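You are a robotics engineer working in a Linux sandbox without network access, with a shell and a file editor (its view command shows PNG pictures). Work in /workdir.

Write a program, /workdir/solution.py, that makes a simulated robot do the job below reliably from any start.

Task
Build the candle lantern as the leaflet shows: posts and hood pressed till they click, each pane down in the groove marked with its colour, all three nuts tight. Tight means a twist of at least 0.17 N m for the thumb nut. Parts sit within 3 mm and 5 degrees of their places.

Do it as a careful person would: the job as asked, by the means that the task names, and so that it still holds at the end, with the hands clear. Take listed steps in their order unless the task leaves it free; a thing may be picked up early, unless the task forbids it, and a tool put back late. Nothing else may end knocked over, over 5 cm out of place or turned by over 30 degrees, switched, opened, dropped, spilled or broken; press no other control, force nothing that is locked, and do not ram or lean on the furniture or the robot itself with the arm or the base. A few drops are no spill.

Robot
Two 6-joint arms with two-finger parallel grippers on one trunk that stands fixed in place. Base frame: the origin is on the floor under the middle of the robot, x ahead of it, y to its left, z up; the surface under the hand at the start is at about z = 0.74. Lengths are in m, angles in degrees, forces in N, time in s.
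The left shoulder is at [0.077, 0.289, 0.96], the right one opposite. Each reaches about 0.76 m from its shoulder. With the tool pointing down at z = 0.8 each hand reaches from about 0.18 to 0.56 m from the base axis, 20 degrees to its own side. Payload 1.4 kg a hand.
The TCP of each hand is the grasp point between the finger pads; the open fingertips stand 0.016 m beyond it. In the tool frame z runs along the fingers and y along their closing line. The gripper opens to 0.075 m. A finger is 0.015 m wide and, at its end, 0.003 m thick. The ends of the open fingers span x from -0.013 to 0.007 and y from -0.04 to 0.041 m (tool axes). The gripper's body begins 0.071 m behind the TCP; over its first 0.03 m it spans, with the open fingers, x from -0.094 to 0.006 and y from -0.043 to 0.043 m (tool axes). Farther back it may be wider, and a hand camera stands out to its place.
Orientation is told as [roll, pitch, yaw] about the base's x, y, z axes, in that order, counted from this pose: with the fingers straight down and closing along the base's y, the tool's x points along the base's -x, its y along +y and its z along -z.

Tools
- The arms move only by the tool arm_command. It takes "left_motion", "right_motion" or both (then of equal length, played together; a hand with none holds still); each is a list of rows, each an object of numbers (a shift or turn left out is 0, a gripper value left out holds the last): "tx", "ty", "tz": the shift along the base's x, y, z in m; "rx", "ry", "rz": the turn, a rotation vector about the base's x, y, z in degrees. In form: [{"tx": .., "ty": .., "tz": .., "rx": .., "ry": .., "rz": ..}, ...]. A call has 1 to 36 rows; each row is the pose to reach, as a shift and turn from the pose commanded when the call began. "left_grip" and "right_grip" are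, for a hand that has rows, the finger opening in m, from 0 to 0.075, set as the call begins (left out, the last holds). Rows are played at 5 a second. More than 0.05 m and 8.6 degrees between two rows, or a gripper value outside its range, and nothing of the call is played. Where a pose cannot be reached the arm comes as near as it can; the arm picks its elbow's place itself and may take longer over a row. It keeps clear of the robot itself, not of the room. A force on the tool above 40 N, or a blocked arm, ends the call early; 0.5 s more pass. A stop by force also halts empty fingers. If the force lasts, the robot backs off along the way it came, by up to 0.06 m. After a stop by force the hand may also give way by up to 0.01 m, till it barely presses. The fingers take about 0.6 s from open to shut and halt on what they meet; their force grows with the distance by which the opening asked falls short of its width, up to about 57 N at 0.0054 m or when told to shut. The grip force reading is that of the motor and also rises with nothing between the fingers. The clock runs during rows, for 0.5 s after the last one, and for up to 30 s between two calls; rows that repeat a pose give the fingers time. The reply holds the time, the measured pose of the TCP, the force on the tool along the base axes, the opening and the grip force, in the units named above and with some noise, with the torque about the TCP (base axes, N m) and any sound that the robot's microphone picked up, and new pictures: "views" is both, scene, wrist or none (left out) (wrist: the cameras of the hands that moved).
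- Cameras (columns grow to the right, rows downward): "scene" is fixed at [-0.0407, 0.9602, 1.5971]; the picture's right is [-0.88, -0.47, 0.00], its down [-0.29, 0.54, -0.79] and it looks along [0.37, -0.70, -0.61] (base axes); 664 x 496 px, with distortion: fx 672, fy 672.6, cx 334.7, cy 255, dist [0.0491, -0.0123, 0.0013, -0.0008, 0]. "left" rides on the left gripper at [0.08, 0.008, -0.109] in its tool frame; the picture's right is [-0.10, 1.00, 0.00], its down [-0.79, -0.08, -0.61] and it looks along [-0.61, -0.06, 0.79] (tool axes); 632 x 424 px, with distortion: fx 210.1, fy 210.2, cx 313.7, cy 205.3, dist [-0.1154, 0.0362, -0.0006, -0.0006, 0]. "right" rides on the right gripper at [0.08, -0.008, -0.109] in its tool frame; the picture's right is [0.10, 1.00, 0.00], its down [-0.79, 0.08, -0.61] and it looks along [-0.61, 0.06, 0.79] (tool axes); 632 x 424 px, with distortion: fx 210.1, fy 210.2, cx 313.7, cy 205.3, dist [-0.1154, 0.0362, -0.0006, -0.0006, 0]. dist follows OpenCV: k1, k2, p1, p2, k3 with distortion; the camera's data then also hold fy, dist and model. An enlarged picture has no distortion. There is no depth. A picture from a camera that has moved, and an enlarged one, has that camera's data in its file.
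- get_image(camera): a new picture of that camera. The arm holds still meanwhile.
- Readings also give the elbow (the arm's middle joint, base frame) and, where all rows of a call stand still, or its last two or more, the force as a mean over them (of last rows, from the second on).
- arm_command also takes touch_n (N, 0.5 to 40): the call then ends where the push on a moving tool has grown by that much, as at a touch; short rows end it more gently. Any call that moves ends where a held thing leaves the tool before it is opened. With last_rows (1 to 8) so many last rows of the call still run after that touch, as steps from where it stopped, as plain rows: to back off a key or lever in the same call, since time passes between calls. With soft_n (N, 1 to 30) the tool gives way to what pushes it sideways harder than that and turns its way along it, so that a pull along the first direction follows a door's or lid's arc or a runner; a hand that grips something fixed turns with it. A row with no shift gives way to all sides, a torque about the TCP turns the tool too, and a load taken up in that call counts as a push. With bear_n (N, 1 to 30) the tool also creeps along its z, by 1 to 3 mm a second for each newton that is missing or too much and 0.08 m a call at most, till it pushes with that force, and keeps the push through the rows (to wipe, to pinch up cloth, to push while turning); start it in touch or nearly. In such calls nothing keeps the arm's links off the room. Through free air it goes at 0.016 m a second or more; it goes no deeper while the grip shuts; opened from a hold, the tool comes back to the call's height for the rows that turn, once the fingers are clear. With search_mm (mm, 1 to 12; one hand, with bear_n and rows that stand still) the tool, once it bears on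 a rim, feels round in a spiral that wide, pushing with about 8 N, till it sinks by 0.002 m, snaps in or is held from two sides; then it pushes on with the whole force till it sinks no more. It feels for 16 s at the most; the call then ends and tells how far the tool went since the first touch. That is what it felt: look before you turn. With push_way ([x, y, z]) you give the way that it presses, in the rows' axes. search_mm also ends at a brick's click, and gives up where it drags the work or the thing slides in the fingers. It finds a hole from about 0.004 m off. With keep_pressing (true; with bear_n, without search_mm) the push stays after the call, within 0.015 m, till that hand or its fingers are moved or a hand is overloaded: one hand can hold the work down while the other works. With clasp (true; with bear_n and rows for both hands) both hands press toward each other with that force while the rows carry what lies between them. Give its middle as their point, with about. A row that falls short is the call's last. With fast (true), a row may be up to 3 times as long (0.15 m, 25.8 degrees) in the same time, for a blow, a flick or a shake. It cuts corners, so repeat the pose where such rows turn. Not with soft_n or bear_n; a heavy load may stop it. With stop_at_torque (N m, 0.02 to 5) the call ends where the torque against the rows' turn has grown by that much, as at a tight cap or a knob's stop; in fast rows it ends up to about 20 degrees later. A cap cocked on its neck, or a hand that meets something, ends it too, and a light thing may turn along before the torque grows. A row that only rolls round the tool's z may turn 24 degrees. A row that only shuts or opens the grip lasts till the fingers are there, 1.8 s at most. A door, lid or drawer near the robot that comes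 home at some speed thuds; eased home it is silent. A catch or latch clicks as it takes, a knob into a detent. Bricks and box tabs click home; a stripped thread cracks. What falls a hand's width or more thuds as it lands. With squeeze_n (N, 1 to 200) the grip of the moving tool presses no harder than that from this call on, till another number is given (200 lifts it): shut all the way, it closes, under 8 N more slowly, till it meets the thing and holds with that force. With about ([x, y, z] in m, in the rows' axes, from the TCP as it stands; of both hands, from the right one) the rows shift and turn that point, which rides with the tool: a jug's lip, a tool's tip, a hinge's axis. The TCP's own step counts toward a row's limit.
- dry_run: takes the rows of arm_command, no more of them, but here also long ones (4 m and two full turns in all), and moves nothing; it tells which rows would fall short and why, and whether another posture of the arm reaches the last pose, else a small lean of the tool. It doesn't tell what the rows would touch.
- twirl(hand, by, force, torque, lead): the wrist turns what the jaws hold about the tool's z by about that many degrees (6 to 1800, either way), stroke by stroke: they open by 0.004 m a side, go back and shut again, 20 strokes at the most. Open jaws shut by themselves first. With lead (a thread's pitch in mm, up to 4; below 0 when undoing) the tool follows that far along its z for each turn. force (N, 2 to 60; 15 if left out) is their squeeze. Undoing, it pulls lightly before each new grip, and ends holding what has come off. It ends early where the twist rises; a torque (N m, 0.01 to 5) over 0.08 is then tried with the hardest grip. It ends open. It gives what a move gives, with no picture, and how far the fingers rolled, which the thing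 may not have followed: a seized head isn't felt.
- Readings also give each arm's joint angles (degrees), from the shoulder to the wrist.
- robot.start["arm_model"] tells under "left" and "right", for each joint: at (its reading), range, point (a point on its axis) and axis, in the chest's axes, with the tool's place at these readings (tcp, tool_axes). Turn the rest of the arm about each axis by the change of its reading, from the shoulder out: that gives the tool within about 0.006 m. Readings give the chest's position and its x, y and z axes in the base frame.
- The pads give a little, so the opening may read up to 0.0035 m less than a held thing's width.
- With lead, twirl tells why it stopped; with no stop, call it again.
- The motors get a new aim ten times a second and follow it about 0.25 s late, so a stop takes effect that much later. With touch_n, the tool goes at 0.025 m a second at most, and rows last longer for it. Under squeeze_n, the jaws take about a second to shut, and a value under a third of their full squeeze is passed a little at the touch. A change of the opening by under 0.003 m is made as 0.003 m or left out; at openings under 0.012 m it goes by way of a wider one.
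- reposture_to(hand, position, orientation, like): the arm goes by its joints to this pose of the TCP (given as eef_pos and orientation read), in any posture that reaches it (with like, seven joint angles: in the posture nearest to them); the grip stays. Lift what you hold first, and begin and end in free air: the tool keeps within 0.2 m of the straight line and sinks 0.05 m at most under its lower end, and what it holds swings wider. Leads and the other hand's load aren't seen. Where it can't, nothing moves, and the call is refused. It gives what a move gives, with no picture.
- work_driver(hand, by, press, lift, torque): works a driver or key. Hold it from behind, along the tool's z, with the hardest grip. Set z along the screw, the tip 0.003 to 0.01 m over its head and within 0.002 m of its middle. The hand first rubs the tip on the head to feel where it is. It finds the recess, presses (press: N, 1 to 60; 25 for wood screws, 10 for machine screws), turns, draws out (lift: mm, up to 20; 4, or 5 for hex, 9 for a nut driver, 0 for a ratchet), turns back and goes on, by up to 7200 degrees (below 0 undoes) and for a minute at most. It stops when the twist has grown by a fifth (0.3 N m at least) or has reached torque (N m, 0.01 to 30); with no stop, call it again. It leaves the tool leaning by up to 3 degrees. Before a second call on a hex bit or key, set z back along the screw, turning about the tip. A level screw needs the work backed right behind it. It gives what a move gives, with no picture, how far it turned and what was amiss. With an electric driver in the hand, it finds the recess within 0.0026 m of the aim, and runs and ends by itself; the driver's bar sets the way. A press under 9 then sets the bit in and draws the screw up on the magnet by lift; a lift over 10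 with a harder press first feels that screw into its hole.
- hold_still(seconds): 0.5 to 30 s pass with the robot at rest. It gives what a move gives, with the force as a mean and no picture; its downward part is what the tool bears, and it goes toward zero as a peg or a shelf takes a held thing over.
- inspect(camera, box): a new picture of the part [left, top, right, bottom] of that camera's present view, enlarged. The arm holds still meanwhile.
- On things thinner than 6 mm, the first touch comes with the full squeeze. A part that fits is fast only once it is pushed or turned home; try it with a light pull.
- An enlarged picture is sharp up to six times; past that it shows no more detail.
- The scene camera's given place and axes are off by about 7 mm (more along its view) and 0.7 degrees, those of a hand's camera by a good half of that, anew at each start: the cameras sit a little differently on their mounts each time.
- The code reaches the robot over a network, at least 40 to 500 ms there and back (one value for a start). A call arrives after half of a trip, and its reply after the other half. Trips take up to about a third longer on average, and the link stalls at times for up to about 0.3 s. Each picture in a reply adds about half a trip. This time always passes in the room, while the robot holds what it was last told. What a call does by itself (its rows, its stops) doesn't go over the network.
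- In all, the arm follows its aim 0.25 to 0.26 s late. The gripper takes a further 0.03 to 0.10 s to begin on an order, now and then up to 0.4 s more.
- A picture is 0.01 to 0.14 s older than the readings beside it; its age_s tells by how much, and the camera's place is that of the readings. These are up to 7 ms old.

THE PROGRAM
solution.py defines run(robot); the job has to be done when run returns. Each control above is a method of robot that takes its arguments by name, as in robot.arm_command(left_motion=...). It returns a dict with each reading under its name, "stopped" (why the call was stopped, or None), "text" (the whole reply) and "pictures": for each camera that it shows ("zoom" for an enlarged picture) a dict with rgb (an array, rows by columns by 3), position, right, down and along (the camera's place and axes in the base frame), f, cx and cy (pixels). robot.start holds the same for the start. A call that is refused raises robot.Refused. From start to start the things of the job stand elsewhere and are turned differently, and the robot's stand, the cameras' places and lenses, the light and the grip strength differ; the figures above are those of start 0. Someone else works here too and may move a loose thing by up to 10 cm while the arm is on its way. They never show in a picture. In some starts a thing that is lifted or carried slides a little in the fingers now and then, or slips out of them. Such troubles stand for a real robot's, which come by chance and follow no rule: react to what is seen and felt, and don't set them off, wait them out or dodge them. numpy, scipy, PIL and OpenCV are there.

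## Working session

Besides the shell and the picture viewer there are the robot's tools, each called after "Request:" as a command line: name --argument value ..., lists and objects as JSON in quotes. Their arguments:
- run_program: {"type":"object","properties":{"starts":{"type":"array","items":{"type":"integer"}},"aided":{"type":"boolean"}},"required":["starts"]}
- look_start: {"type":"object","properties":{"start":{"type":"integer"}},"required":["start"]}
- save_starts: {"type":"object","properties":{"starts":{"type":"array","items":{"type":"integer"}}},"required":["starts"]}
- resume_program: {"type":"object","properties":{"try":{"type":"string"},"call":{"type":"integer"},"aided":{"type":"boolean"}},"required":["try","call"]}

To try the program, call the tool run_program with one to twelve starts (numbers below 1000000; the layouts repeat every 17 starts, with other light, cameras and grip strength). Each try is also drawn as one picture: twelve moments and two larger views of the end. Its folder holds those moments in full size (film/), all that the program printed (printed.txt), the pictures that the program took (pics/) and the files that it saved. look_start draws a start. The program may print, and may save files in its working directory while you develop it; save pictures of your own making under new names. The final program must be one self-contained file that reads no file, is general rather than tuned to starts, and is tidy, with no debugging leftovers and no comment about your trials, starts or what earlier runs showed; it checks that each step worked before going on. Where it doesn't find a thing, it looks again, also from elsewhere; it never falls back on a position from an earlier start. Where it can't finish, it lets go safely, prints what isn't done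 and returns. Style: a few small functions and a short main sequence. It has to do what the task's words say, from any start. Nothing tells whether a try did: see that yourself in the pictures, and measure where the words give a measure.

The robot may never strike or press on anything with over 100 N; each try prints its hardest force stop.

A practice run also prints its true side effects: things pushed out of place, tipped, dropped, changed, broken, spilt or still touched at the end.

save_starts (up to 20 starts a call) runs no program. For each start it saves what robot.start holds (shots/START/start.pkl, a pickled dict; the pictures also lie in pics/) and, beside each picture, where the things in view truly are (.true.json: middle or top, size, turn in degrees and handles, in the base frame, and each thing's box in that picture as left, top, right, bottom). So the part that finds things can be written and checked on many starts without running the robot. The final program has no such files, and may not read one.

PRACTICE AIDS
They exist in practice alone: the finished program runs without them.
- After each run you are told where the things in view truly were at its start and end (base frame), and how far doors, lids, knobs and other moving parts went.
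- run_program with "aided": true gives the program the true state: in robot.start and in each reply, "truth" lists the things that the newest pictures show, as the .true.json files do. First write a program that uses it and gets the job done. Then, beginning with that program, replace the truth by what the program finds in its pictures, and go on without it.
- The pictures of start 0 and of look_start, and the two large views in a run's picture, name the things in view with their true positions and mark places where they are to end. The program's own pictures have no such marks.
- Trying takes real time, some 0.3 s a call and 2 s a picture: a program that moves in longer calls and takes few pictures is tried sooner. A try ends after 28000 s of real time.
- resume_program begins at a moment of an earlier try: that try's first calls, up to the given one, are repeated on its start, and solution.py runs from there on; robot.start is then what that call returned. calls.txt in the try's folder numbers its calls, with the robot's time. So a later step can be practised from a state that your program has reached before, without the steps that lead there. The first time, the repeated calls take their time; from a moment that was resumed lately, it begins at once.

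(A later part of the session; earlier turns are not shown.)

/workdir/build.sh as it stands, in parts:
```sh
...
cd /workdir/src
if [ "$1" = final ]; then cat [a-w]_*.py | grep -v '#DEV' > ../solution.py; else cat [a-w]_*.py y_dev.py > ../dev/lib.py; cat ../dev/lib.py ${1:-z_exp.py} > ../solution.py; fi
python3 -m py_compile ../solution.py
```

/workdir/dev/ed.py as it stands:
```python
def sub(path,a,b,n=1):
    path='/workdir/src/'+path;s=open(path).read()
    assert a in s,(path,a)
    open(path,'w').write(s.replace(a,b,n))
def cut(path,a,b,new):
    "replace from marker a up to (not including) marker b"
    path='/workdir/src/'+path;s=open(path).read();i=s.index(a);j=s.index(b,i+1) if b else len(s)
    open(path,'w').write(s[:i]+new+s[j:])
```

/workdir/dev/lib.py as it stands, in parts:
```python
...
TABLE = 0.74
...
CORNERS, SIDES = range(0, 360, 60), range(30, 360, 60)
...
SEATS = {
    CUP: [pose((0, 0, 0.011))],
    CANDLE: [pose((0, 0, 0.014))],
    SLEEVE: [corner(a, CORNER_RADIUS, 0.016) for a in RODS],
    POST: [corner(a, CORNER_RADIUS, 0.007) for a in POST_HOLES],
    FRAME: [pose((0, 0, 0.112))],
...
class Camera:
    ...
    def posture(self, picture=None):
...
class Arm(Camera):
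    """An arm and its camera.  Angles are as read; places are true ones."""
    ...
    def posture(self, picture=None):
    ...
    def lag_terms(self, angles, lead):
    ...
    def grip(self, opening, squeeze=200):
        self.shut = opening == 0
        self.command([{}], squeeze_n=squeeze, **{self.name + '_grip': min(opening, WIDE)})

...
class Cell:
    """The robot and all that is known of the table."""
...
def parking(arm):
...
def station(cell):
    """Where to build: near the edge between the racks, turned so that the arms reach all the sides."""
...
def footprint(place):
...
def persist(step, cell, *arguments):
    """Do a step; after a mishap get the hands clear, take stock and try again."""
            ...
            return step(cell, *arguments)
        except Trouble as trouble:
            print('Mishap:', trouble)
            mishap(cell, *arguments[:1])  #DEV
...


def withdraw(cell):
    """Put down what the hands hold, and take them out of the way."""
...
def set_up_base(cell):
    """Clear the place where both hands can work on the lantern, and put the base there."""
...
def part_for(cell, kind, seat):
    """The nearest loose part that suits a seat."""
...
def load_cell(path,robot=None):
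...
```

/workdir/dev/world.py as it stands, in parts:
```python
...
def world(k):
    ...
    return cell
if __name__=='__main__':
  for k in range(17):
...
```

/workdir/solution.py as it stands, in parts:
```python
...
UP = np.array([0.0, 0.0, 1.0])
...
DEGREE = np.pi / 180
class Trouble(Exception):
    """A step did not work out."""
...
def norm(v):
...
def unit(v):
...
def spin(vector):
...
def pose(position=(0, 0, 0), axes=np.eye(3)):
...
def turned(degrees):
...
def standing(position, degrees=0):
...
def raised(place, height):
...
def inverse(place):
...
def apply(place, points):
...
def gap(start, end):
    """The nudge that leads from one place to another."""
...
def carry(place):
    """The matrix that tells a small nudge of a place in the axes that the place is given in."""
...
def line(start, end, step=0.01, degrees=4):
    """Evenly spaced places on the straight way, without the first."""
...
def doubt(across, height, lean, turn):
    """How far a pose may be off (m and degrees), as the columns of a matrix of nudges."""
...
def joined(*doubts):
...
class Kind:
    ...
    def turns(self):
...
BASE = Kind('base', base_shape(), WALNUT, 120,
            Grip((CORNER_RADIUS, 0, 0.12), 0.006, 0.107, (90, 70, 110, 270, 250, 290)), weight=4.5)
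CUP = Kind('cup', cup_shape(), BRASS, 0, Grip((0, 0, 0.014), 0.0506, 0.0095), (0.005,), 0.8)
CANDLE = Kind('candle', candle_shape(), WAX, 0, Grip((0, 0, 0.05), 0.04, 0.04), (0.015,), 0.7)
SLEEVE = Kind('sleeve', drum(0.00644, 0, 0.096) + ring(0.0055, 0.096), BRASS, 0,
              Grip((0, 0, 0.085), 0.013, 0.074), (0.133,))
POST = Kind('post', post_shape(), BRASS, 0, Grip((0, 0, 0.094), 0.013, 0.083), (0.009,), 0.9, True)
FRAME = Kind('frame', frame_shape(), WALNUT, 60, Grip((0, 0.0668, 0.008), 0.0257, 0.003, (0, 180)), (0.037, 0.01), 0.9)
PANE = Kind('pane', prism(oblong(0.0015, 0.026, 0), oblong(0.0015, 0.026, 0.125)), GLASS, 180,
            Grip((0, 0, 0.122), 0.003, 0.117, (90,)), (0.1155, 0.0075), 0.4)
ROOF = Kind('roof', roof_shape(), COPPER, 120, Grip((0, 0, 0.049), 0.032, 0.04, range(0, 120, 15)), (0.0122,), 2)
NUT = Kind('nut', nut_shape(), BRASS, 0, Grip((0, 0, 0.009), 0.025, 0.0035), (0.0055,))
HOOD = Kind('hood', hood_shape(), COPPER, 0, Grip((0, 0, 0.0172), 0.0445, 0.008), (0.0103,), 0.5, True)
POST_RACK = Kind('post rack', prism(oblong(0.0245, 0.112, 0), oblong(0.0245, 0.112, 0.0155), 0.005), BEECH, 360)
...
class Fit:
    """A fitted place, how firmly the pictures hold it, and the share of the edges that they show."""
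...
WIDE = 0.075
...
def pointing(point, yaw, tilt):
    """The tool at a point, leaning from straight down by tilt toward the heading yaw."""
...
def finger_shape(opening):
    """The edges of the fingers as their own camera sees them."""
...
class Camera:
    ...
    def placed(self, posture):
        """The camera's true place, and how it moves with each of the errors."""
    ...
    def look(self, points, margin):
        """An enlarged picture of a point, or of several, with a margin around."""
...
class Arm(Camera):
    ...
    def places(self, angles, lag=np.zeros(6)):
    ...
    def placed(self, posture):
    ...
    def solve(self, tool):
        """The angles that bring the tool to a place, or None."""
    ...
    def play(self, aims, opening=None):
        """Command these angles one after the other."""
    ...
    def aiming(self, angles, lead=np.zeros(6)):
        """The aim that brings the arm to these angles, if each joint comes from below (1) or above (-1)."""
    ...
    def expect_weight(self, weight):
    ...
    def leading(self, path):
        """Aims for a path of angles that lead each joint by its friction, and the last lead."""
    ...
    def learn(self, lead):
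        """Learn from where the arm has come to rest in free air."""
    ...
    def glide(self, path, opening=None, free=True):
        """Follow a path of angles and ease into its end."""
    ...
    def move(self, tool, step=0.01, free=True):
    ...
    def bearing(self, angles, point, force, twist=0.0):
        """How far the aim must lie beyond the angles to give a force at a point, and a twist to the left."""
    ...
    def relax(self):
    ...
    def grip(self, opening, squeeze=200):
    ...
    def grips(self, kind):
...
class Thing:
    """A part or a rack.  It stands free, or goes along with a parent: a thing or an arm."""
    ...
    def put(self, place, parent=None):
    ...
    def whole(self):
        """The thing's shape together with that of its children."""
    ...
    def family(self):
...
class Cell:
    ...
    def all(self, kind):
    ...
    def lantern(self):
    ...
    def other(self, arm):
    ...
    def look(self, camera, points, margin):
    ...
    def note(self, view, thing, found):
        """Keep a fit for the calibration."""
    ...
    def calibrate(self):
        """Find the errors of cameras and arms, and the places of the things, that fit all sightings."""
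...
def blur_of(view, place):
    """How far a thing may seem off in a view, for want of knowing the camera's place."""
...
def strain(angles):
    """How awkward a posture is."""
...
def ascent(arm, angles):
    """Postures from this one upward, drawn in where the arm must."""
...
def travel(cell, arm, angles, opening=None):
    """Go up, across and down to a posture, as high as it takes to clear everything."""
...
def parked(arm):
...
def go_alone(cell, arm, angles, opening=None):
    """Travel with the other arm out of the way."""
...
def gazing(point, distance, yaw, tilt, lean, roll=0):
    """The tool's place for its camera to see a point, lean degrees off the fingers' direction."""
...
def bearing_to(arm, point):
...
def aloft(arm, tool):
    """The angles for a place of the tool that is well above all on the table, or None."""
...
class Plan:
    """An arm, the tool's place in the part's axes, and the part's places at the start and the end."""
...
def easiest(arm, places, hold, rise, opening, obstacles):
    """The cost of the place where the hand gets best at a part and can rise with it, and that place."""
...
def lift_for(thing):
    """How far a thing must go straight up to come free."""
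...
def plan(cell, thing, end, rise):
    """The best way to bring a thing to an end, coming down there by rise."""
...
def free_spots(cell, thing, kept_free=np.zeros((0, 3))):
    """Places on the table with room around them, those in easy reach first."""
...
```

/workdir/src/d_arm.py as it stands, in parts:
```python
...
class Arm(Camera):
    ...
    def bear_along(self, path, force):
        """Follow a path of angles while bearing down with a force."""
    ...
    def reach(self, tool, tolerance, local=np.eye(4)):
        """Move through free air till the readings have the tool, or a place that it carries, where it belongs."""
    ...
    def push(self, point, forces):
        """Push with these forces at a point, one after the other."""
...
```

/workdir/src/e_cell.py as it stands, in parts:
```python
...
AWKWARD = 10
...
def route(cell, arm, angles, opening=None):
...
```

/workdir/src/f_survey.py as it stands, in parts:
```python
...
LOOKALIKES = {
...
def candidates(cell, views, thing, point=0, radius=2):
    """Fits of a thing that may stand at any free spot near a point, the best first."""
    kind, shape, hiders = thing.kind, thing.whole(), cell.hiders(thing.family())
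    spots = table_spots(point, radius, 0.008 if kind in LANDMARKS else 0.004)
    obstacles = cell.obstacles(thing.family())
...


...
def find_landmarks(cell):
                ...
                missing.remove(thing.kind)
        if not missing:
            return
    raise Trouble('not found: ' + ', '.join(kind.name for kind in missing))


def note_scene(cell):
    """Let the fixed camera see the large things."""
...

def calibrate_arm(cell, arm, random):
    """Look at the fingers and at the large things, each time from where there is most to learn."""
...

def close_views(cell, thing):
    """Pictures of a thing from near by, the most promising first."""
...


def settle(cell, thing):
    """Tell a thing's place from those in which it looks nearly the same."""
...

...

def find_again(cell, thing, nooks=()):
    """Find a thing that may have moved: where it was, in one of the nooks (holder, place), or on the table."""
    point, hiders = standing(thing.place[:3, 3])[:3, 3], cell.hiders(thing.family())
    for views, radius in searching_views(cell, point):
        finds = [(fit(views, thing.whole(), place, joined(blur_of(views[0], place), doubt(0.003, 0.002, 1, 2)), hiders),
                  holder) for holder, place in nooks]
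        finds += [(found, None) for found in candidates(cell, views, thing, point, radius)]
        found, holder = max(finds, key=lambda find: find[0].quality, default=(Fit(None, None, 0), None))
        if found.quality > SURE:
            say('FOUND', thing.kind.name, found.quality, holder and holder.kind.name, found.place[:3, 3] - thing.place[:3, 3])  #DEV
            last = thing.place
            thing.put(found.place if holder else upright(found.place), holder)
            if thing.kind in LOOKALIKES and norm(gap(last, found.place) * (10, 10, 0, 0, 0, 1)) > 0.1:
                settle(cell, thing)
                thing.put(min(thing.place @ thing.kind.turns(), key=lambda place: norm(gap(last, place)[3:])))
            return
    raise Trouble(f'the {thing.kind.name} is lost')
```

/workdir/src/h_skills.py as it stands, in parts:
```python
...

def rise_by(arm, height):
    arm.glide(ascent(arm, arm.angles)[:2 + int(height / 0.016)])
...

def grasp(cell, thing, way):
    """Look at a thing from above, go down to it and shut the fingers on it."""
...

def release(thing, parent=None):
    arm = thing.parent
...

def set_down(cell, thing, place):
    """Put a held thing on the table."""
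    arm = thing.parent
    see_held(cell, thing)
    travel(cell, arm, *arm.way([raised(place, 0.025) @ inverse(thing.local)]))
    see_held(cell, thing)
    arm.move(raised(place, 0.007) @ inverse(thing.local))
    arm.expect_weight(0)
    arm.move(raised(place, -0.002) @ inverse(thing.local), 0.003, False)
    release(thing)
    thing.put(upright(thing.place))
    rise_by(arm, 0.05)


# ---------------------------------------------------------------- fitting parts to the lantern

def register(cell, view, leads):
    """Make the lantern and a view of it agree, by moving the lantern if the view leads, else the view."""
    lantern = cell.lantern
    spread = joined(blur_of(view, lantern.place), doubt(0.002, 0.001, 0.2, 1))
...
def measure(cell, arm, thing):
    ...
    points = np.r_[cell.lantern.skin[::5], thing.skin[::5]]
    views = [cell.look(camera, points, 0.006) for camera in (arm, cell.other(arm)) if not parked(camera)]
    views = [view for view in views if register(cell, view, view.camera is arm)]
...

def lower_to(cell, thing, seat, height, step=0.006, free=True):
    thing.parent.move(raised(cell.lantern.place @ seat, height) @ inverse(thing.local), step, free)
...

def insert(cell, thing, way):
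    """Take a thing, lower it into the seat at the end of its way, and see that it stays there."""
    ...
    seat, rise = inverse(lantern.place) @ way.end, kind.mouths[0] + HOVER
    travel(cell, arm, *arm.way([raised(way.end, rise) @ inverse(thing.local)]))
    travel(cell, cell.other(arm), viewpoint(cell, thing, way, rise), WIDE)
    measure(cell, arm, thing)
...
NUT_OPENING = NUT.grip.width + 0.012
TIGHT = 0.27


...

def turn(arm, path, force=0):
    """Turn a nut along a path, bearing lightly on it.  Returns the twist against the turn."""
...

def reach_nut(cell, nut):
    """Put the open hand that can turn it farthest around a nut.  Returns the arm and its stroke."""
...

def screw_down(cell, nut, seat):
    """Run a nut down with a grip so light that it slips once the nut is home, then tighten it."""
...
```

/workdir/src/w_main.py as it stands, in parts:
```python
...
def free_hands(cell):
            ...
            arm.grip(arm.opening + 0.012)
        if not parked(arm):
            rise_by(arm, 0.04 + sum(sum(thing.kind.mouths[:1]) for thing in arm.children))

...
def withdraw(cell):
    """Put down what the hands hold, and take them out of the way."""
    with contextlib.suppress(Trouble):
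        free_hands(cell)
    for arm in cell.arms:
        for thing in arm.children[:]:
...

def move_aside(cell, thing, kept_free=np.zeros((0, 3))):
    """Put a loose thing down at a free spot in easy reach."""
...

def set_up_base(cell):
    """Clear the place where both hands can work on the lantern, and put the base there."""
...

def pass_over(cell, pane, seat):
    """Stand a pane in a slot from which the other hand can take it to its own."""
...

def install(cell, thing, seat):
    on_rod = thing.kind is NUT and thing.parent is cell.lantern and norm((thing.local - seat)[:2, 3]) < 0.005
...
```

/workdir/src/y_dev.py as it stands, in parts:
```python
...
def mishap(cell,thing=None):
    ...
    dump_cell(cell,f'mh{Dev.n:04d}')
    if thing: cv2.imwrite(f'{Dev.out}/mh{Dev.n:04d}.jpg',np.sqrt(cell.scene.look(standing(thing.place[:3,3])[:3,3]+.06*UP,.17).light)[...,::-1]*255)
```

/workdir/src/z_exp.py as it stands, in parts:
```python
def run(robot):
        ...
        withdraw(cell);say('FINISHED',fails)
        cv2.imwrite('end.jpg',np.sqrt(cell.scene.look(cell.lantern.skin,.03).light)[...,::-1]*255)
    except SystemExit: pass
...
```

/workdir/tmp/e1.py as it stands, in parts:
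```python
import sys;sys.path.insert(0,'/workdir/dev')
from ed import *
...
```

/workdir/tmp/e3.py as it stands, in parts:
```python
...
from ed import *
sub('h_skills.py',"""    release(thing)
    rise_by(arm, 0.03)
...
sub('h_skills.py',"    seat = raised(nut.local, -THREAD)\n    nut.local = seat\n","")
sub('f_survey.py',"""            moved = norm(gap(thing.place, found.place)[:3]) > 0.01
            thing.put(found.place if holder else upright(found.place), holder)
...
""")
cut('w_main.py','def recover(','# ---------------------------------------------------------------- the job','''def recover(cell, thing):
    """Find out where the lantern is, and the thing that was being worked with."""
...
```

```bash
cd /workdir && cat > tmp/e2.py <<'E'
import sys;sys.path.insert(0,'/workdir/dev')
from ed import *
F='f_survey.py'
sub(F,"thing.whole(), cell.hiders(thing.family())\n    spots = table_spots(point","thing.whole(), cell.hiders(thing.family(), panes=True)\n    spots = table_spots(point")
cut(F,"def calibrate_arm","def close_views",'''def vantages(cell, arm, random):
    """Postures from which an arm sees a large thing, with how that sight hangs on the arm's errors."""
    marks = [t for t in cell.things if t.kind is BASE or t.kind in (ROOF, FRAME, POST_RACK) and t.place[1, 3] * arm.side > 0]
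    for thing, point in [(t, t.middle) for t in marks] * 200:
        distance, yaw, *leans = random.uniform((0.22, -80, 0, 5, -35), (0.42, 80, 55, 22, 35))
        angles = aloft(arm, gazing(point, distance, bearing_to(arm, point) + yaw, *leans))
        if angles is not None and strain(angles) < 2:
            slopes = carry(inverse(thing.place)) @ arm.placed((angles, np.zeros(6)))[1]
            yield thing, angles, np.linalg.solve(doubt(0.0005, 0.0005, 0.15, 0.15), slopes) * (0.3 / max(distance, 0.3)) ** 2


def note_fingers(cell, arm):
    view = arm.look(arm.place[:3, 3], 0.045)
    found = fit([view], finger_shape(arm.opening), arm.places(*view.posture)[-1], doubt(0.004, 0.005, 0.4, 0.4))
    if found.quality > SEEN:
        cell.note(view, None, found)


def calibrate_arm(cell, arm, random):
    """Look at the fingers and at the large things, each time from where there is most to learn."""
    def worth(choice):
        thing, angles, slopes = choice
        news, known = slopes @ arm.spread, seen.count(thing)
        return (np.linalg.slogdet(np.eye(6) + news @ news.T)[1] - 0.5 * abs(angles - arm.angles).max()
                - (known * 0.5 - 20 * (known < 3) if thing.kind is BASE else known * 1.5))

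    choices = list(vantages(cell, arm, random))
    for _ in range(min(24, len(choices))):
        seen = [s.thing for s in cell.sightings if s.camera is arm]
        if len(seen) >= 15:
            return
        thing, angles, _ = choices.pop(np.argmax([worth(choice) for choice in choices]))
        with contextlib.suppress(Trouble):
            travel(cell, arm, angles, WIDE)
            if seen.count(None) < 2:
                note_fingers(cell, arm)
            view = cell.look(arm, thing.skin, 0.04 if len(seen) < 4 else 0.015)
            found = cell.fit(thing, [view], joined(blur_of(view, thing.place), doubt(0.004, 0.001, 0.1, 1.5)))
            if found.quality > SEEN:
                cell.note(view, thing, found)
                cell.calibrate()
    raise Trouble(f'the {arm.name} camera does not make out the parts')


''')
sub(F,"def settle(cell, thing):",'''def look_closely(cell, thing, count):
    """Whether one of so many near pictures shows a thing about its place, which is then set right."""
    for view in itertools.islice(close_views(cell, thing), count):
        found = cell.fit(thing, [view], joined(blur_of(view, thing.place), doubt(0.008, 0.0005, 0.1, 5)))
        if found.quality > SURE:
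            thing.put(upright(found.place))
            return True
    return False


def follow_hints(cell, views, thing):
    """Look closely wherever any one picture hints at a thing."""
    last = thing.place, thing.parent
    hints = [found for view in views for found in candidates(cell, [view], thing)]
    for hint in sorted(hints, key=lambda found: -found.quality)[:5]:
        thing.put(upright(hint.place))
        if look_closely(cell, thing, 1):
            return thing
    thing.put(*last)
    raise Trouble(f'the {thing.kind.name} is not to be found')


def settle(cell, thing):''')
sub(F,"""        if not missing:
            return find_edge(cell, views)
    raise Trouble('not found: ' + ', '.join(kind.name for kind in missing))
""","""        if not missing:
            break
    for kind in missing:
        cell.things.append(follow_hints(cell, views, Thing(kind, pose())))
    find_edge(cell, views)
""")
cut(F,"def find_again",None,'''def find_again(cell, thing, nooks=()):
    """Find a thing that may have moved: where it was, in one of the nooks (holder, place), or on the table."""
    last, hiders = thing.place, cell.hiders(thing.family())
    point = standing(last[:3, 3])[:3, 3]
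    for views, radius in searching_views(cell, point):
        finds = [(fit(views, thing.whole(), place, joined(blur_of(views[0], place), doubt(0.003, 0.002, 1, 2)), hiders),
                  holder) for holder, place in nooks]
        finds += [(found, None) for found in candidates(cell, views, thing, point, radius)]
        found, holder = max(finds, key=lambda find: find[0].quality, default=(Fit(None, None, 0), None))
        if found.quality > SURE:
            thing.put(found.place if holder else upright(found.place), holder)
            break
    else:
        follow_hints(cell, views, thing)
    say('FOUND', thing.kind.name, found.quality, holder and holder.kind.name, thing.place[:3, 3] - last[:3, 3])  #DEV
    if thing.kind in LOOKALIKES and norm(gap(last, thing.place) * (10, 10, 0, 0, 0, 1)) > 0.1:
        settle(cell, thing)
        thing.put(min(thing.place @ thing.kind.turns(), key=lambda place: norm(gap(last, place)[3:])))


''')
H='h_skills.py'
cut(H,"def grasp(","def release(",'''def reach_for(cell, thing, way, opening):
    """Look at a thing from above and go down to it."""
    arm = way.arm
    thing.put(way.start, thing.parent)
    go_alone(cell, arm, ascent(arm, *arm.way([thing.place @ way.hold]))[:5][-1], opening)
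    view = cell.look(arm, thing.skin, 0.012 if thing.parent else 0.025)
    spread = doubt(0.003, 0.0005, 1.2, 1.5) if thing.parent else doubt(0.005, 0.0005, 0.2, 1.5)
    found = cell.fit(thing, [view], joined(blur_of(view, thing.place), spread))
    if found.quality < SEEN:
        raise Trouble(f'the {thing.kind.name} is not where it was')
    thing.put(found.place, thing.parent)
    path = ascent(arm, *arm.way([thing.place @ way.hold]))
    arm.glide(path[3:0:-1] or path)
    arm.reach(thing.place @ way.hold, 0.0012)


def pinch(arm, kind, squeeze=200):
    arm.grip(0, squeeze)
    say('pinched', kind.name, arm.opening)  #DEV
    if not arm.grips(kind):
        raise Trouble(f'the fingers missed the {kind.name}')


def take(cell, thing, way):
    """Grasp a thing, and draw it out of what holds it."""
    arm, holder, lift = way.arm, thing.parent, lift_for(thing)
    if not arm:
        raise Trouble(f'no hand can bring the {thing.kind.name} there')
    if holder is not arm:
        reach_for(cell, thing, way, thing.kind.grip.width + 0.02)
        pinch(arm, thing.kind)
        arm.relax()
        offset = apply(inverse(arm.place), (thing.place @ way.hold)[:3, 3]) * (1, 0, 1)
        thing.put(arm.place @ pose(offset) @ inverse(way.hold), arm)
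        arm.expect_weight(thing.kind.weight)
        if holder:
            arm.move(raised(arm.place, lift), 0.006)


def draw_near(cell, thing):
    """Drag a low thing that is hardly in reach nearer, under the tips of the shut fingers."""
    obstacles, ways = cell.obstacles([thing]), []
    for arm, tilt, roll in itertools.product(cell.arms, (48, 54, 60), (90, -90)):
        hold = pointing(RAKED[thing.kind], 0, tilt) @ turned(roll) @ pose((0, 0, -0.016))
        cost, start = easiest(arm, thing.place @ thing.kind.turns(), hold, 0.03, 0, obstacles)
        ways.append(Plan(cost, tilt, arm, hold, start))
    way = min(ways, key=lambda way: way.cost)
    say('RAKE', thing.kind.name, [round(w.cost, 1) for w in ways])  #DEV
    if way.cost < np.inf:
        reach_for(cell, thing, way, 0)
        shifts = [spin(UP * (bearing_to(way.arm, thing.middle) + a) * DEGREE) @ (-0.06, 0, 0) for a in (0, -25, 25, -50, 50)]
        shift = max(shifts, key=lambda shift: clearance(thing.skin + shift, obstacles).min(initial=0.04))
        path = way.arm.way(line(way.arm.place, pose(shift) @ way.arm.place, 0.005))
        way.arm.bear_along([way.arm.angles] * 4 + path, 1.5)
        rise_by(way.arm, 0.04)
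        thing.put(pose(shift) @ thing.place)
        find_again(cell, thing)


''')
cut(H,"def set_down(","# ---------------------------------------------------------------- fitting parts",'''def set_down(cell, thing, place):
    """Put a held thing down.  The heavy base goes in one sweep, as the arm cannot halt with it in the air."""
    arm = thing.parent
    path = route(cell, arm, *arm.way([raised(place, 0.02 + 0.014 * (thing.kind in UNSTEADY)) @ inverse(thing.local)]))
    if thing.kind is not BASE:
        arm.glide(path)
        see_held(cell, thing)
        path = []
    path += arm.way(raised(place, height) @ inverse(thing.local) for height in (0.013, 0.007, 0.003))
    aims = arm.leading(path)[0]
    arm.expect_weight(0)
    rest = arm.aiming(*arm.way([raised(place, -0.003) @ inverse(thing.local)]))
    arm.play([*aims, *np.linspace(aims[-1], rest, 5)[1:], rest])
    release(thing)
    thing.put(upright(thing.place))
    rise_by(arm, 0.05)


''')
sub(H,"cell.other(arm)) if not","arm.partner) if not")
cut(H,"def lower_to(","def insert(",'''def tool_at(cell, thing, seat, height):
    """The tool's place for the thing that it holds to be at a height above its seat."""
    return raised(cell.lantern.place @ seat, height) @ inverse(thing.local)


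def line_up(cell, thing, seat, mouth):
    arm = thing.parent
    for height in (0.008, 0.004, 0.006, 0.003, 0.003):
        if mouth == thing.kind.mouths[0]:
            arm.reach(tool_at(cell, thing, seat, mouth + height), 0.001, thing.local)
        else:
            arm.move(tool_at(cell, thing, seat, mouth + height), 0.006, False)
        measure(cell, arm, thing)
        aside, _, degrees = off_seat(cell, thing, seat)
        if aside < 0.0011 and degrees < 1.2 and height < 0.007:
            break


def wriggle(thing):
    """Bear lightly on a held thing while drawing its lower end round in a spiral, so that it finds its way in."""
    forces = [spin(UP * k * np.pi / 4) @ (0.4 + 0.045 * k, 0, -2.5) for k in range(32)]
    thing.parent.push(thing.place[:3, 3], forces + [-UP])
    say('    wriggled')  #DEV


def caught(thing):
    """Whether a held thing is kept from going to and fro."""
    arm, ends = thing.parent, []
    angles, point = arm.angles, thing.place[:3, 3]
    outward = unit((point - arm.shoulder[:3, 3]) * (1, 1, 0))
    for force in (2.5, -2.5):
        arm.play([arm.aiming(angles) + arm.bearing(angles, point, force * outward - UP)] * 3)
        ends.append(thing.place[:2, 3])
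    say('    PLAY %.1f' % (1e3 * norm(ends[0] - ends[1])))  #DEV
    return norm(ends[0] - ends[1]) < 0.0055


def sunk(cell, thing, seat, mouth):
    """Whether a held thing has gone into a mouth: by the arm's readings, or else by the pictures."""
    if off_seat(cell, thing, seat)[1] < mouth - 0.003:
        return True
    measure(cell, thing.parent, thing)
    return off_seat(cell, thing, seat)[1] < mouth - 0.004


def enter(cell, thing, seat, mouth):
    """Line a held thing up above a mouth and lower it in; where it stands on the rim, try again."""
    for _ in range(4):
        line_up(cell, thing, seat, mouth)
        thing.parent.move(tool_at(cell, thing, seat, max(mouth - 0.007, -0.002)), 0.003, False)
        if thing.kind is not NUT and sunk(cell, thing, seat, mouth):
            return
        wriggle(thing)
        if caught(thing) if thing.kind is NUT else sunk(cell, thing, seat, mouth):
            return
        say('RIM', thing.kind.name, mouth)  #DEV
    raise Trouble(f'the {thing.kind.name} does not go in')


def push_home(cell, thing, seat):
    """Lower a thing to its seat and press it lightly, or ever harder till it clicks."""
    arm = thing.parent
    arm.move(tool_at(cell, thing, seat, -0.002), 0.008, False)
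    off_seat(cell, thing, seat)  #DEV
    point, arm.clicked = apply(thing.place, np.array(thing.kind.grip.point)), False
    with contextlib.suppress(Trouble):
        for force in (12, 15, 18, 21, 25, 29) if thing.kind.clicks else (5,):
            if not arm.clicked:
                press(arm, point, force)
                say('    pressed', force)  #DEV
    off_seat(cell, thing, seat)  #DEV


''')
sub(H,"""    travel(cell, arm, *arm.way([raised(way.end, rise) @ inverse(thing.local)]))
    travel(cell, cell.other(arm), viewpoint""","""    go_alone(cell, arm, *arm.way([tool_at(cell, thing, seat, rise)]))
    travel(cell, arm.partner, viewpoint""")
sub(H,"TIGHT = 0.27\n","SNUG, TIGHT = 0.06, 0.25\n")
cut(H,"def turn(arm","def reach_nut",'''def nearest(arm, path):
    return norm(np.array(path) - arm.angles).argmin()


def turn(arm, path, force=0):
    """Turn a nut along a path, bearing lightly on it.  Returns the twist against the turn."""
    arm.bear_along(path, force)
    say('    turn', len(path), arm.reply[arm.name + '_ft_torque'], arm.reply[arm.name + '_wrist_force'], arm.opening, ((path[-1] - arm.angles) / DEGREE).round(1))  #DEV
    return arm.reply[arm.name + '_ft_torque'][2]


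def tighten(arm, path, idle):
    """Turn a nut on in small steps with the hardest grip, while it resists but is not tight.  Returns the twist."""
    pinch(arm, NUT)
    at, twists = min(nearest(arm, path), len(path) - 2), []
    while at < len(path) - 1:
        at += 0.5 if len(twists) < 2 else np.clip((TIGHT - max(twists[-2:])) / 0.1, 0.5, 2)
        angles = np.array([np.interp(at, range(len(path)), joint) for joint in np.transpose(path)])
        twists.append(turn(arm, [angles]) - idle)
        if len(twists) > 1 and np.mean(twists[-2:]) > TIGHT or len(twists) > 2 and np.mean(twists[-2:]) < SNUG:
            break
    return np.mean(twists[-2:])


def let_nut_go(arm):
    arm.relax()
    arm.grip(NUT_OPENING)


''')
cut(H,"def screw_down(",None,'''def run_down(arm, path):
    """Run a nut down with a grip so light that it slips once the nut is home, then tighten it."""
    idle, degrees, twist = [], 0, 0
    for _ in range(500 // len(path)):
        arm.glide(path[nearest(arm, path)::-1])
        if norm((arm.place - arm.places(path[0])[-1])[:3, 3]) > 0.0015:
            arm.reach(arm.places(path[0])[-1], 0.0012)
        nearly = degrees > 1700
        if twist < SNUG:
            pinch(arm, NUT, 8)
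            try:
                idle.append(turn(arm, path[:-4] if nearly else path, 0 if nearly else 1))
            except Trouble:
                nearly = True
            degrees += 8 * nearest(arm, path)
        if nearly or twist >= SNUG:
            twist = tighten(arm, path, np.median(idle or [0.05]))
        let_nut_go(arm)
        if twist > TIGHT:
            say('TIGHT after', degrees, 'twist %.2f' % twist)  #DEV
            return
    raise Trouble('the nut does not get tight')


def screw_down(cell, nut, seat):
    nut.local = seat
    arm, path = reach_nut(cell, nut)
    run_down(arm, path)
    rise_by(arm, 0.03)
    measure(cell, arm, nut)
    height, nut.local = off_seat(cell, nut, seat)[1], seat
    cell.lantern.put(upright(cell.lantern.place))
    if height > 0.003:
        raise Trouble('the nut is stuck on its rod')


''')
sub(H,"def rise_by(arm, height):",'''UNSTEADY = (SLEEVE, POST, PANE)
RAKED = {CUP: (0.004, 0, 0.014), NUT: (0.005, 0, 0.02)}


def rise_by(arm, height):''')
W='w_main.py'
sub(W,"        if not parked(arm):\n            rise_by","        if not parked(arm) and all(thing.kind is not BASE for thing in arm.children):\n            rise_by")
sub(W,"""            with contextlib.suppress(Trouble):
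                move_aside(cell, thing)
""","""            rack, local = thing.home
            with contextlib.suppress(Trouble):
                if rack:
                    set_down(cell, thing, plan(cell, thing, rack.place @ local, 0.034).end)
                else:
                    move_aside(cell, thing)
""")
cut(W,"def move_aside(","def set_up_base",'''def way_aside(cell, thing, kept_free):
    ways = [plan(cell, thing, spot, 0.02) for spot in itertools.islice(free_spots(cell, thing, kept_free), 3)]
    say('ASIDE', thing.kind.name, [(round(w.cost, 2), w.tilt) for w in ways])  #DEV
    return min(ways, key=lambda way: way.cost, default=Plan(np.inf))


def move_aside(cell, thing, kept_free=np.zeros((0, 3))):
    """Put a loose thing down at a free spot in easy reach."""
    way = way_aside(cell, thing, kept_free)
    if way.cost > AWKWARD and thing.kind in RAKED and not thing.parent:
        draw_near(cell, thing)
        way = way_aside(cell, thing, kept_free)
    take(cell, thing, way)
    set_down(cell, thing, way.end)


def carry_base(cell, base, goal):
    way = plan(cell, base, goal, 0.025)
    say('BASE WAY', way.cost, way.tilt, way.arm and way.arm.name, goal[:2, 3])  #DEV
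    take(cell, base, way)
    set_down(cell, base, way.end)
    if not look_closely(cell, base, 4):
        raise Trouble('the base is not where it was put')


''')
cut(W,"def pass_over(","def install(",'''def pass_over(cell, pane, seat, limit):
    """Stand a pane in a slot from which the other hand can take it to its own, if that costs less than the limit."""
    place, parent, options = pane.place, pane.parent, []
    for slot in open_seats(cell, PANE):
        first = plan_to(cell, pane, slot)
        pane.put(cell.lantern.place @ slot)
        options.append((first.cost + plan_to(cell, pane, seat).cost, first))
        pane.put(place, parent)
    cost, way = min(options, key=lambda option: option[0])
    say('PASS', cost, limit)  #DEV
    if cost < limit:
        insert(cell, pane, way)


def bring(cell, thing, seat):
    """Bring a part to its seat; by way of another place, if one grip does not serve."""
    way = plan_to(cell, thing, seat)
    say('PLAN', thing.kind.name, way.cost, way.tilt)  #DEV
    steep = way.tilt > {HOOD: 26, CUP: 42, CANDLE: 42, NUT: 42, PANE: 42}.get(thing.kind, 50)
    if steep or way.cost > AWKWARD:
        if thing.kind is PANE:
            pass_over(cell, thing, seat, way.cost + AWKWARD * steep)
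        elif thing.kind not in UNSTEADY:
            move_aside(cell, thing)
        way = plan_to(cell, thing, seat)
    say('WAY', thing.kind.name, way.cost, way.arm and way.arm.name, way.tilt)  #DEV
    insert(cell, thing, way)


''')
sub('y_dev.py',"np.sqrt(cell.scene.look(standing(thing.place[:3,3])[:3,3]+.06*UP,.17).light)[...,::-1]*255)","(np.sqrt(cell.scene.look(standing(thing.place[:3,3])[:3,3]+.06*UP,.17).light)[...,::-1]*255).astype('u1'))")
sub('z_exp.py',"np.sqrt(cell.scene.look(cell.lantern.skin,.03).light)[...,::-1]*255)","(np.sqrt(cell.scene.look(cell.lantern.skin,.03).light)[...,::-1]*255).astype('u1'))")
E
python3 tmp/e2.py && ./build.sh && python3 -m pyflakes solution.py 2>&1 | head; grep -n "lower_to\|cell.other" src/[a-y]*.py; cat dev/s7.py | head -30
```

```text
python3.13: No module named pyflakes
from replay import *
import sys,glob
from scipy.spatial.transform import Rotation as Ro
np.set_printoptions(precision=1,suppress=True,linewidth=200)
for run in sys.argv[1:]:
    cmd={};last={};print(run)
    for n,name,k,r in calls(run):
        for h in ('left','right'):
            if h+'_eef_pos' not in r: continue
            p=np.array(r[h+'_eef_pos']);R=Ro.from_euler('xyz',r[h+'_orientation'],degrees=True)
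            if name=='start': cmd[h]=(p,R)
            if name=='reposture_to' and k['hand']==h: cmd[h]=(np.array(k['position']),Ro.from_euler('xyz',k['orientation'],degrees=True));print(n,h,'take over')
            if name=='arm_command' and h+'_motion' in k:
                rows=k[h+'_motion'];row=rows[-1]
                cmd[h]=(cmd[h][0]+[row.get(a,0) for a in('tx','ty','tz')],Ro.from_rotvec([row.get(a,0) for a in('rx','ry','rz')],degrees=True)*cmd[h][1])
                if abs(abs(p[1])-.476)<.02 and abs(p[0]-.25)<.02 and h=='left': print(n,h,(p-cmd[h][0])*1e3,(R*cmd[h][1].inv()).as_rotvec(degrees=True),'cmd',cmd[h][0]*1e3,r[h+'_wrist_force'],r[h+'_ft_torque'])
```

```bash
cd /workdir && cat > tmp/e3.py <<'E'
import sys;sys.path.insert(0,'/workdir/dev')
from ed import *
F='f_survey.py';W='w_main.py';H='h_skills.py'
sub(F,"- (known * 0.5 - 20 * (known < 3) if thing.kind is BASE else known * 1.5))","- (known * 0.5 - 20 * (count < 3) if thing.kind is BASE else known * 1.5))")
sub(F,"for _ in range(min(24, len(choices))):","for count in range(min(24, len(choices))):")
sub(H,"def set_down(cell, thing, place):\n    \"\"\"Put a held thing down.  The heavy base goes in one sweep, as the arm cannot halt with it in the air.\"\"\"\n    arm = thing.parent\n",
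"def transfer(cell, thing, way):\n    \"\"\"Take a thing and put it down.  The heavy base goes in one sweep, as the arm cannot halt with it in the air.\"\"\"\n    take(cell, thing, way)\n    arm, place = way.arm, way.end\n")
sub(W,"set_down(cell, thing, plan(cell, thing, rack.place @ local, 0.034).end)","transfer(cell, thing, plan(cell, thing, rack.place @ local, 0.034))")
sub(W,"    take(cell, thing, way)\n    set_down(cell, thing, way.end)\n","    transfer(cell, thing, way)\n")
sub(W,"    take(cell, base, way)\n    set_down(cell, base, way.end)\n","    transfer(cell, base, way)\n")
sub(W,"        except Trouble as trouble:\n            print('Mishap:'","        except (Trouble, ValueError) as trouble:\n            print('Mishap:'")
E
python3 tmp/e3.py && ./build.sh && cat > dev/s15.py <<'E'
from world import *
import lib,time
for k in range(17):
    try: c=world(k)
    except AssertionError: print(k,'?');continue
    b=c.lantern;goal=station(c)
    c.things=[t for t in c.things if not(t.kind in LOOSE and clearance(t.skin, footprint(goal)).min() < 0.02)]
    w=plan(c,b,goal,.025);a=w.arm
    for x in c.arms: x.angles=parking(x)
    a.angles=a.solve(w.start@w.hold);a.aim=a.aiming(a.angles);b.put(w.start,a);a.opening=.006;a.expect_weight(7)
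    rows=[]
    a.command=lambda r,**k:rows.append(len(r))
    t=time.time();p=route(c,a,*a.way([raised(w.end,.02)@inverse(b.local)]))
    a.play(a.leading(p)[0])
    print(k,a.name,'cost %.1f'%w.cost,w.tilt,'rows',len(p),sum(rows)+8,'top %.3f'%max((a.places(x)[-1]@b.local)[2,3]-TABLE for x in p),'%.1fs'%(time.time()-t),end=' | ')
    b.put(goal)
    for kind in (CUP,NUT,CANDLE):
        for t in c.all(kind):
            ws=[plan(c, t, spot, 0.02) for spot in itertools.islice(free_spots(c, t), 1)]
            print(kind.name,'%.1f/%d'%(ws[0].cost,ws[0].tilt),end=' ')
    print()
E
cd dev && time python3 s15.py
```

```text
0 left cost 0.3 18 rows 26 35 top 0.080 0.9s | cup 0.1/10 candle 0.3/10 
1 left cost 0.1 10 rows 24 33 top 0.084 0.7s | cup 0.1/10 candle 0.3/18 
2 left cost 0.3 18 rows 23 32 top 0.080 0.7s | cup 1.5/49 candle 0.2/18 
3 left cost 0.4 18 rows 30 39 top 0.168 0.9s | cup 0.1/10 nut inf/90 candle 1.1/42 
4 left cost 0.3 18 rows 33 42 top 0.134 1.1s | cup 1.0/34 candle 4.7/65 
5 right cost 0.2 18 rows 17 26 top 0.080 0.4s | cup inf/90 candle 1.2/42 
6 left cost 0.3 18 rows 24 33 top 0.080 0.8s | cup 0.1/10 nut 1.8/49 candle 0.2/10 
7 right cost 0.5 26 rows 18 27 top 0.080 0.5s | nut 2.4/49 candle 0.1/10 
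8 right cost 1.7 49 rows 28 39 top 0.096 0.7s | cup 0.1/10 candle 1.6/49 
9 left cost 0.3 10 rows 24 33 top 0.080 0.7s | cup 0.8/34 candle 0.8/34 
10 left cost 1.5 34 rows 35 44 top 0.185 1.2s | cup 1.9/49 candle 0.4/26 
11 left cost 0.3 18 rows 24 33 top 0.085 0.6s | cup 0.5/26 candle 0.7/34 
12 left cost 0.2 10 rows 24 33 top 0.084 0.6s | cup 0.1/10 nut 0.6/18 candle 0.4/26 
13 left cost 0.6 26 rows 45 54 top 0.202 1.1s | cup 0.4/26 nut 0.3/10 candle 1.1/42 
14 left cost 0.4 18 rows 24 33 top 0.109 0.7s | cup 1.1/42 nut 0.1/10 candle 2.4/60 
15 left cost 0.3 18 rows 22 31 top 0.080 0.6s | cup 0.7/34 nut 1.0/34 candle 1.1/42 
16 left cost 0.2 10 rows 29 38 top 0.084 0.9s | cup 0.2/18 nut 3.7/49 candle 1.5/42 
real	0m25.727s
user	0m25.405s
sys	0m0.169s
```

```bash
cd /workdir && cat > dev/s16.py <<'E'
from world import *
import lib,time
for k,kind in ((3,NUT),(5,CUP),(16,NUT)):
    c=world(k);t=c.all(kind)[0];c.lantern.put(station(c))
    print(k,t.place[:3,3],[norm((t.place-a.shoulder)[:2,3]).round(3) for a in c.arms])
    obstacles=c.obstacles([t])
    for arm, tilt, roll in itertools.product(c.arms, (48, 54, 60), (90, -90)):
        hold = pointing(RAKED[t.kind], 0, tilt) @ turned(roll) @ pose((0, 0, -0.016))
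        cost, start = easiest(arm, t.place @ t.kind.turns(), hold, 0.03, 0, obstacles)
        if start is not None: print('  ',arm.name,tilt,roll,'%.1f'%cost,(arm.solve(start@hold)/DEGREE).round(0),len(ascent(arm,arm.solve(start@hold))))
E
cd dev && time python3 s16.py
```

```text
3 [0.542 0.296 0.74 ] [np.float64(0.482), np.float64(0.767)]
   left 54 90 4.0 [-18.  72. -35. -37.  54.  -1.] 24
   left 60 90 1.9 [-19.  75. -38. -36.  60.   2.] 23
5 [ 0.773 -0.418  0.74 ] [np.float64(1.012), np.float64(0.723)]
   right 48 90 31.6 [-11.  86. -63. -73.  -6. -95.] 27
   right 48 -90 30.1 [-10.  86. -62. -71.  15. 104.] 27
   right 54 90 0.7 [-11.  81. -46. -90.  -6. -95.] 27
   right 54 -90 0.7 [ -6.  82. -47. -89.   2.  91.] 27
   right 60 90 1.1 [ -11.   79.  -37. -103.   -7.  -94.] 26
   right 60 -90 1.0 [  -6.   80.  -39. -103.    2.   91.] 26
16 [ 0.663 -0.014  0.74 ] [np.float64(0.68), np.float64(0.667)]
   left 48 90 0.3 [-34.  74. -39. -83.  12. -79.] 27
   left 48 -90 0.2 [-22.  73. -35. -86.  -8.  82.] 27
   left 54 90 1.1 [-34.  73. -30. -97.  13. -80.] 26
   left 54 -90 0.2 [-21.  71. -27. -99.  -9.  83.] 26
   left 60 90 24.2 [ -22.   71.  -22. -103.  -35. -114.] 19
   left 60 -90 0.4 [ -21.   71.  -21. -111.  -10.   84.] 26
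   right 48 90 0.3 [ 20.  68. -26. -91.   5. -86.] 26
   right 48 -90 0.2 [ 33.  72. -35. -84. -15.  76.] 27
   right 54 90 0.5 [ 17.  72. -30. -95.  20. -74.] 26
   right 54 -90 0.2 [ 33.  71. -27. -97. -17.  77.] 26
   right 60 90 1.8 [ 14.  82. -46. -88.  37. -65.] 26
   right 60 -90 0.8 [  30.   68.  -12. -117.   -2.   89.] 25
real	0m2.748s
user	0m2.686s
sys	0m0.113s
```

```bash
cd /workdir && cat > dev/mock.py <<'E'
"""ideal kinematics and sight: finds crashes and dead ends in the logic"""
import sys,glob,time
from world import *
import lib
def mock(c,k):
    c.arms[0].partner,c.arms[1].partner=c.arms[::-1]
    stats=dict(rows=0,calls=0,looks=0)
    def command(s,rows,**o):
        stats['rows']+=len(rows);stats['calls']+=1
        a=s.angles
        for _ in range(3): a=s.aim-s.lag_terms(a,np.zeros(6))@s.lags
        s.angles=a;g=o.get(s.name+'_grip');s.clicked=True
        if g is not None: s.opening=g if g else (c.cur.kind.grip.width-.001 if s.shut else 0)
        s.reply={s.name+'_ft_torque':[0,0,.5 if o.get('x') or c.hard else .05],s.name+'_wrist_force':0}
        if 'squeeze_n' in o: c.hard=o['squeeze_n']==200 and g==0
    def push(s,point,forces): pass
    Arm.command=command;Arm.push=push;Arm.learn=lambda s,l:None;Arm.take_over=lambda s,r:None
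    lib.press=lambda *a:None;lib.caught=lambda t:True
    Arm.bear_along=lambda s,p,f:s.glide(p)
    class V:
        def __init__(s,cam): s.camera=cam;s.posture=cam.posture();s.blur=np.zeros((6,6));s.place=cam.placed(s.posture)[0]
    def look(s,cam,p,m): stats['looks']+=1;return V(cam)
    Cell.look=look
    def cfit(s,t,v,sp): c.cur=t;return Fit(t.place,np.eye(6),1)
    Cell.fit=cfit
    lib.find_again=lambda cell,t,nooks=():t.put(upright(t.place))
    lib.mishap=lambda cell,t=None:print('   MISHAP',t and t.kind.name,[f.name for f in traceback.extract_tb(sys.exc_info()[2])][-3:])
    def marks(cell,b): cell.marks={a:i%2==0 for i,a in enumerate(SIDES)}
    def panes(cell,r):
        for p,o in zip(r.children,np.random.default_rng(k).permutation(6)): p.orange=o<3
    lib.read_marks,lib.read_panes=marks,panes
    c.hard=False
    return stats
if __name__=='__main__':
  for k in map(int,sys.argv[1:]):
    g=sorted(glob.glob(f'/workdir/runs/0*_start{k}/ck*.cell'));g=[x for x in g if x.split('/')[3]>='019']
    c=load_cell(g[0]) if g else world(k)
    if not g:
        for kind,n in ((NUT,3),(HOOD,1)):
            while len(c.all(kind))<n:
                t=Thing(kind,standing((.5,.0)));t.put(list(itertools.islice(free_spots(c,t),8))[-1]);c.things.append(t)
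    st=mock(c,k);t0=time.time();notes=[]
    lib.say=lambda *a:notes.append(a) if a[0] in('WAY','ASIDE','RAKE','PASS','STROKE') else None
    try:
        set_up_base(c)
        for kind in SEATS:
            for seat in open_seats(c,kind): persist(install,c,part_for(c,kind,seat),seat)
        withdraw(c)
    except Trouble as e: print('   FAILED',e)
    print(k,st,'%.0fs'%(time.time()-t0),' '.join(f'{a[1]}:{a[2]:.1f}/{a[4]}' if a[0]=='WAY' else f'{a[0]}{a[3]}' if a[0]=='STROKE' else a[0] for a in notes if a[0]!='WAY' or a[2]>1.5),flush=True)
E
cd dev && (timeout 560 python3 mock.py 0 1 2 3 4 5 6 7 8 > ../tmp/m1.txt 2>&1 & timeout 560 python3 mock.py 9 10 11 12 13 14 15 16 > ../tmp/m2.txt 2>&1; wait; cat ../tmp/m1.txt ../tmp/m2.txt)
```

```text
Mishap: the cup does not sit in its place
   MISHAP cup ['install', 'bring', 'insert']
Mishap: the cup does not sit in its place
   MISHAP cup ['install', 'bring', 'insert']
Mishap: the cup does not sit in its place
   MISHAP cup ['install', 'bring', 'insert']
Mishap: the cup does not sit in its place
   MISHAP cup ['install', 'bring', 'insert']
Mishap: the cup does not sit in its place
   MISHAP cup ['install', 'bring', 'insert']
   FAILED too many mishaps
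0 {'rows': 1851, 'calls': 267, 'looks': 91} 48s ASIDE ASIDE ASIDE cup:4.9/26 ASIDE cup:4.9/26 ASIDE cup:4.9/26 ASIDE cup:4.9/26 ASIDE cup:4.9/26
Mishap: the cup does not sit in its place
   MISHAP cup ['install', 'bring', 'insert']
Mishap: no hand can bring the cup there
   MISHAP cup ['move_aside', 'transfer', 'take']
Mishap: no hand can bring the cup there
   MISHAP cup ['move_aside', 'transfer', 'take']
Mishap: no hand can bring the cup there
   MISHAP cup ['move_aside', 'transfer', 'take']
Mishap: no hand can bring the cup there
   MISHAP cup ['move_aside', 'transfer', 'take']
   FAILED too many mishaps
1 {'rows': 551, 'calls': 77, 'looks': 21} 38s ASIDE ASIDE cup:4.9/26 ASIDE RAKE ASIDE ASIDE RAKE ASIDE ASIDE RAKE ASIDE ASIDE RAKE ASIDE
Mishap: the cup does not sit in its place
   MISHAP cup ['install', 'bring', 'insert']
Mishap: the cup does not sit in its place
   MISHAP cup ['install', 'bring', 'insert']
Mishap: the cup does not sit in its place
   MISHAP cup ['install', 'bring', 'insert']
Mishap: the cup does not sit in its place
   MISHAP cup ['install', 'bring', 'insert']
Mishap: the cup does not sit in its place
   MISHAP cup ['install', 'bring', 'insert']
   FAILED too many mishaps
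2 {'rows': 1970, 'calls': 282, 'looks': 93} 50s ASIDE ASIDE ASIDE ASIDE cup:4.9/26 ASIDE cup:4.9/26 ASIDE cup:4.9/26 ASIDE cup:4.9/26 ASIDE cup:4.9/26
Traceback (most recent call last):
  File "/workdir/dev/mock.py", line 37, in <module>
    c=load_cell(g[0]) if g else world(k)
                                ~~~~~^^^
  File "/workdir/dev/world.py", line 21, in world
    find_edge(cell,[cell.look(c,np.array([.4,0,.74]),1) for c in (cell.scene,*cell.arms)])
                    ~~~~~~~~~^^^^^^^^^^^^^^^^^^^^^^^^^^
  File "/workdir/dev/mock.py", line 22, in look
    def look(s,cam,p,m): stats['looks']+=1;return V(cam)
                                                  ~^^^^^
  File "/workdir/dev/mock.py", line 21, in __init__
    def __init__(s,cam): s.camera=cam;s.posture=cam.posture();s.blur=np.zeros((6,6));s.place=cam.placed(s.posture)[0]
                                                ~~~~~~~~~~~^^
  File "/workdir/dev/lib.py", line 765, in posture
    return self.angles, self.aim - self.angles
                        ^^^^^^^^
AttributeError: 'Arm' object has no attribute 'aim'
Mishap: the cup does not sit in its place
   MISHAP cup ['install', 'bring', 'insert']
Mishap: the cup does not sit in its place
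   MISHAP cup ['install', 'bring', 'insert']
Mishap: the cup does not sit in its place
   MISHAP cup ['install', 'bring', 'insert']
Mishap: the cup does not sit in its place
   MISHAP cup ['install', 'bring', 'insert']
Mishap: the cup does not sit in its place
   MISHAP cup ['install', 'bring', 'insert']
   FAILED too many mishaps
9 {'rows': 1800, 'calls': 265, 'looks': 91} 44s ASIDE ASIDE ASIDE cup:4.9/26 ASIDE cup:4.9/26 ASIDE cup:4.9/26 ASIDE cup:4.9/26 ASIDE cup:4.9/26
Traceback (most recent call last):
  File "/workdir/dev/mock.py", line 37, in <module>
    c=load_cell(g[0]) if g else world(k)
                                ~~~~~^^^
  File "/workdir/dev/world.py", line 21, in world
    find_edge(cell,[cell.look(c,np.array([.4,0,.74]),1) for c in (cell.scene,*cell.arms)])
                    ~~~~~~~~~^^^^^^^^^^^^^^^^^^^^^^^^^^
  File "/workdir/dev/mock.py", line 22, in look
    def look(s,cam,p,m): stats['looks']+=1;return V(cam)
                                                  ~^^^^^
  File "/workdir/dev/mock.py", line 21, in __init__
    def __init__(s,cam): s.camera=cam;s.posture=cam.posture();s.blur=np.zeros((6,6));s.place=cam.placed(s.posture)[0]
                                                ~~~~~~~~~~~^^
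  File "/workdir/dev/lib.py", line 765, in posture
    return self.angles, self.aim - self.angles
                        ^^^^^^^^
AttributeError: 'Arm' object has no attribute 'aim'
```

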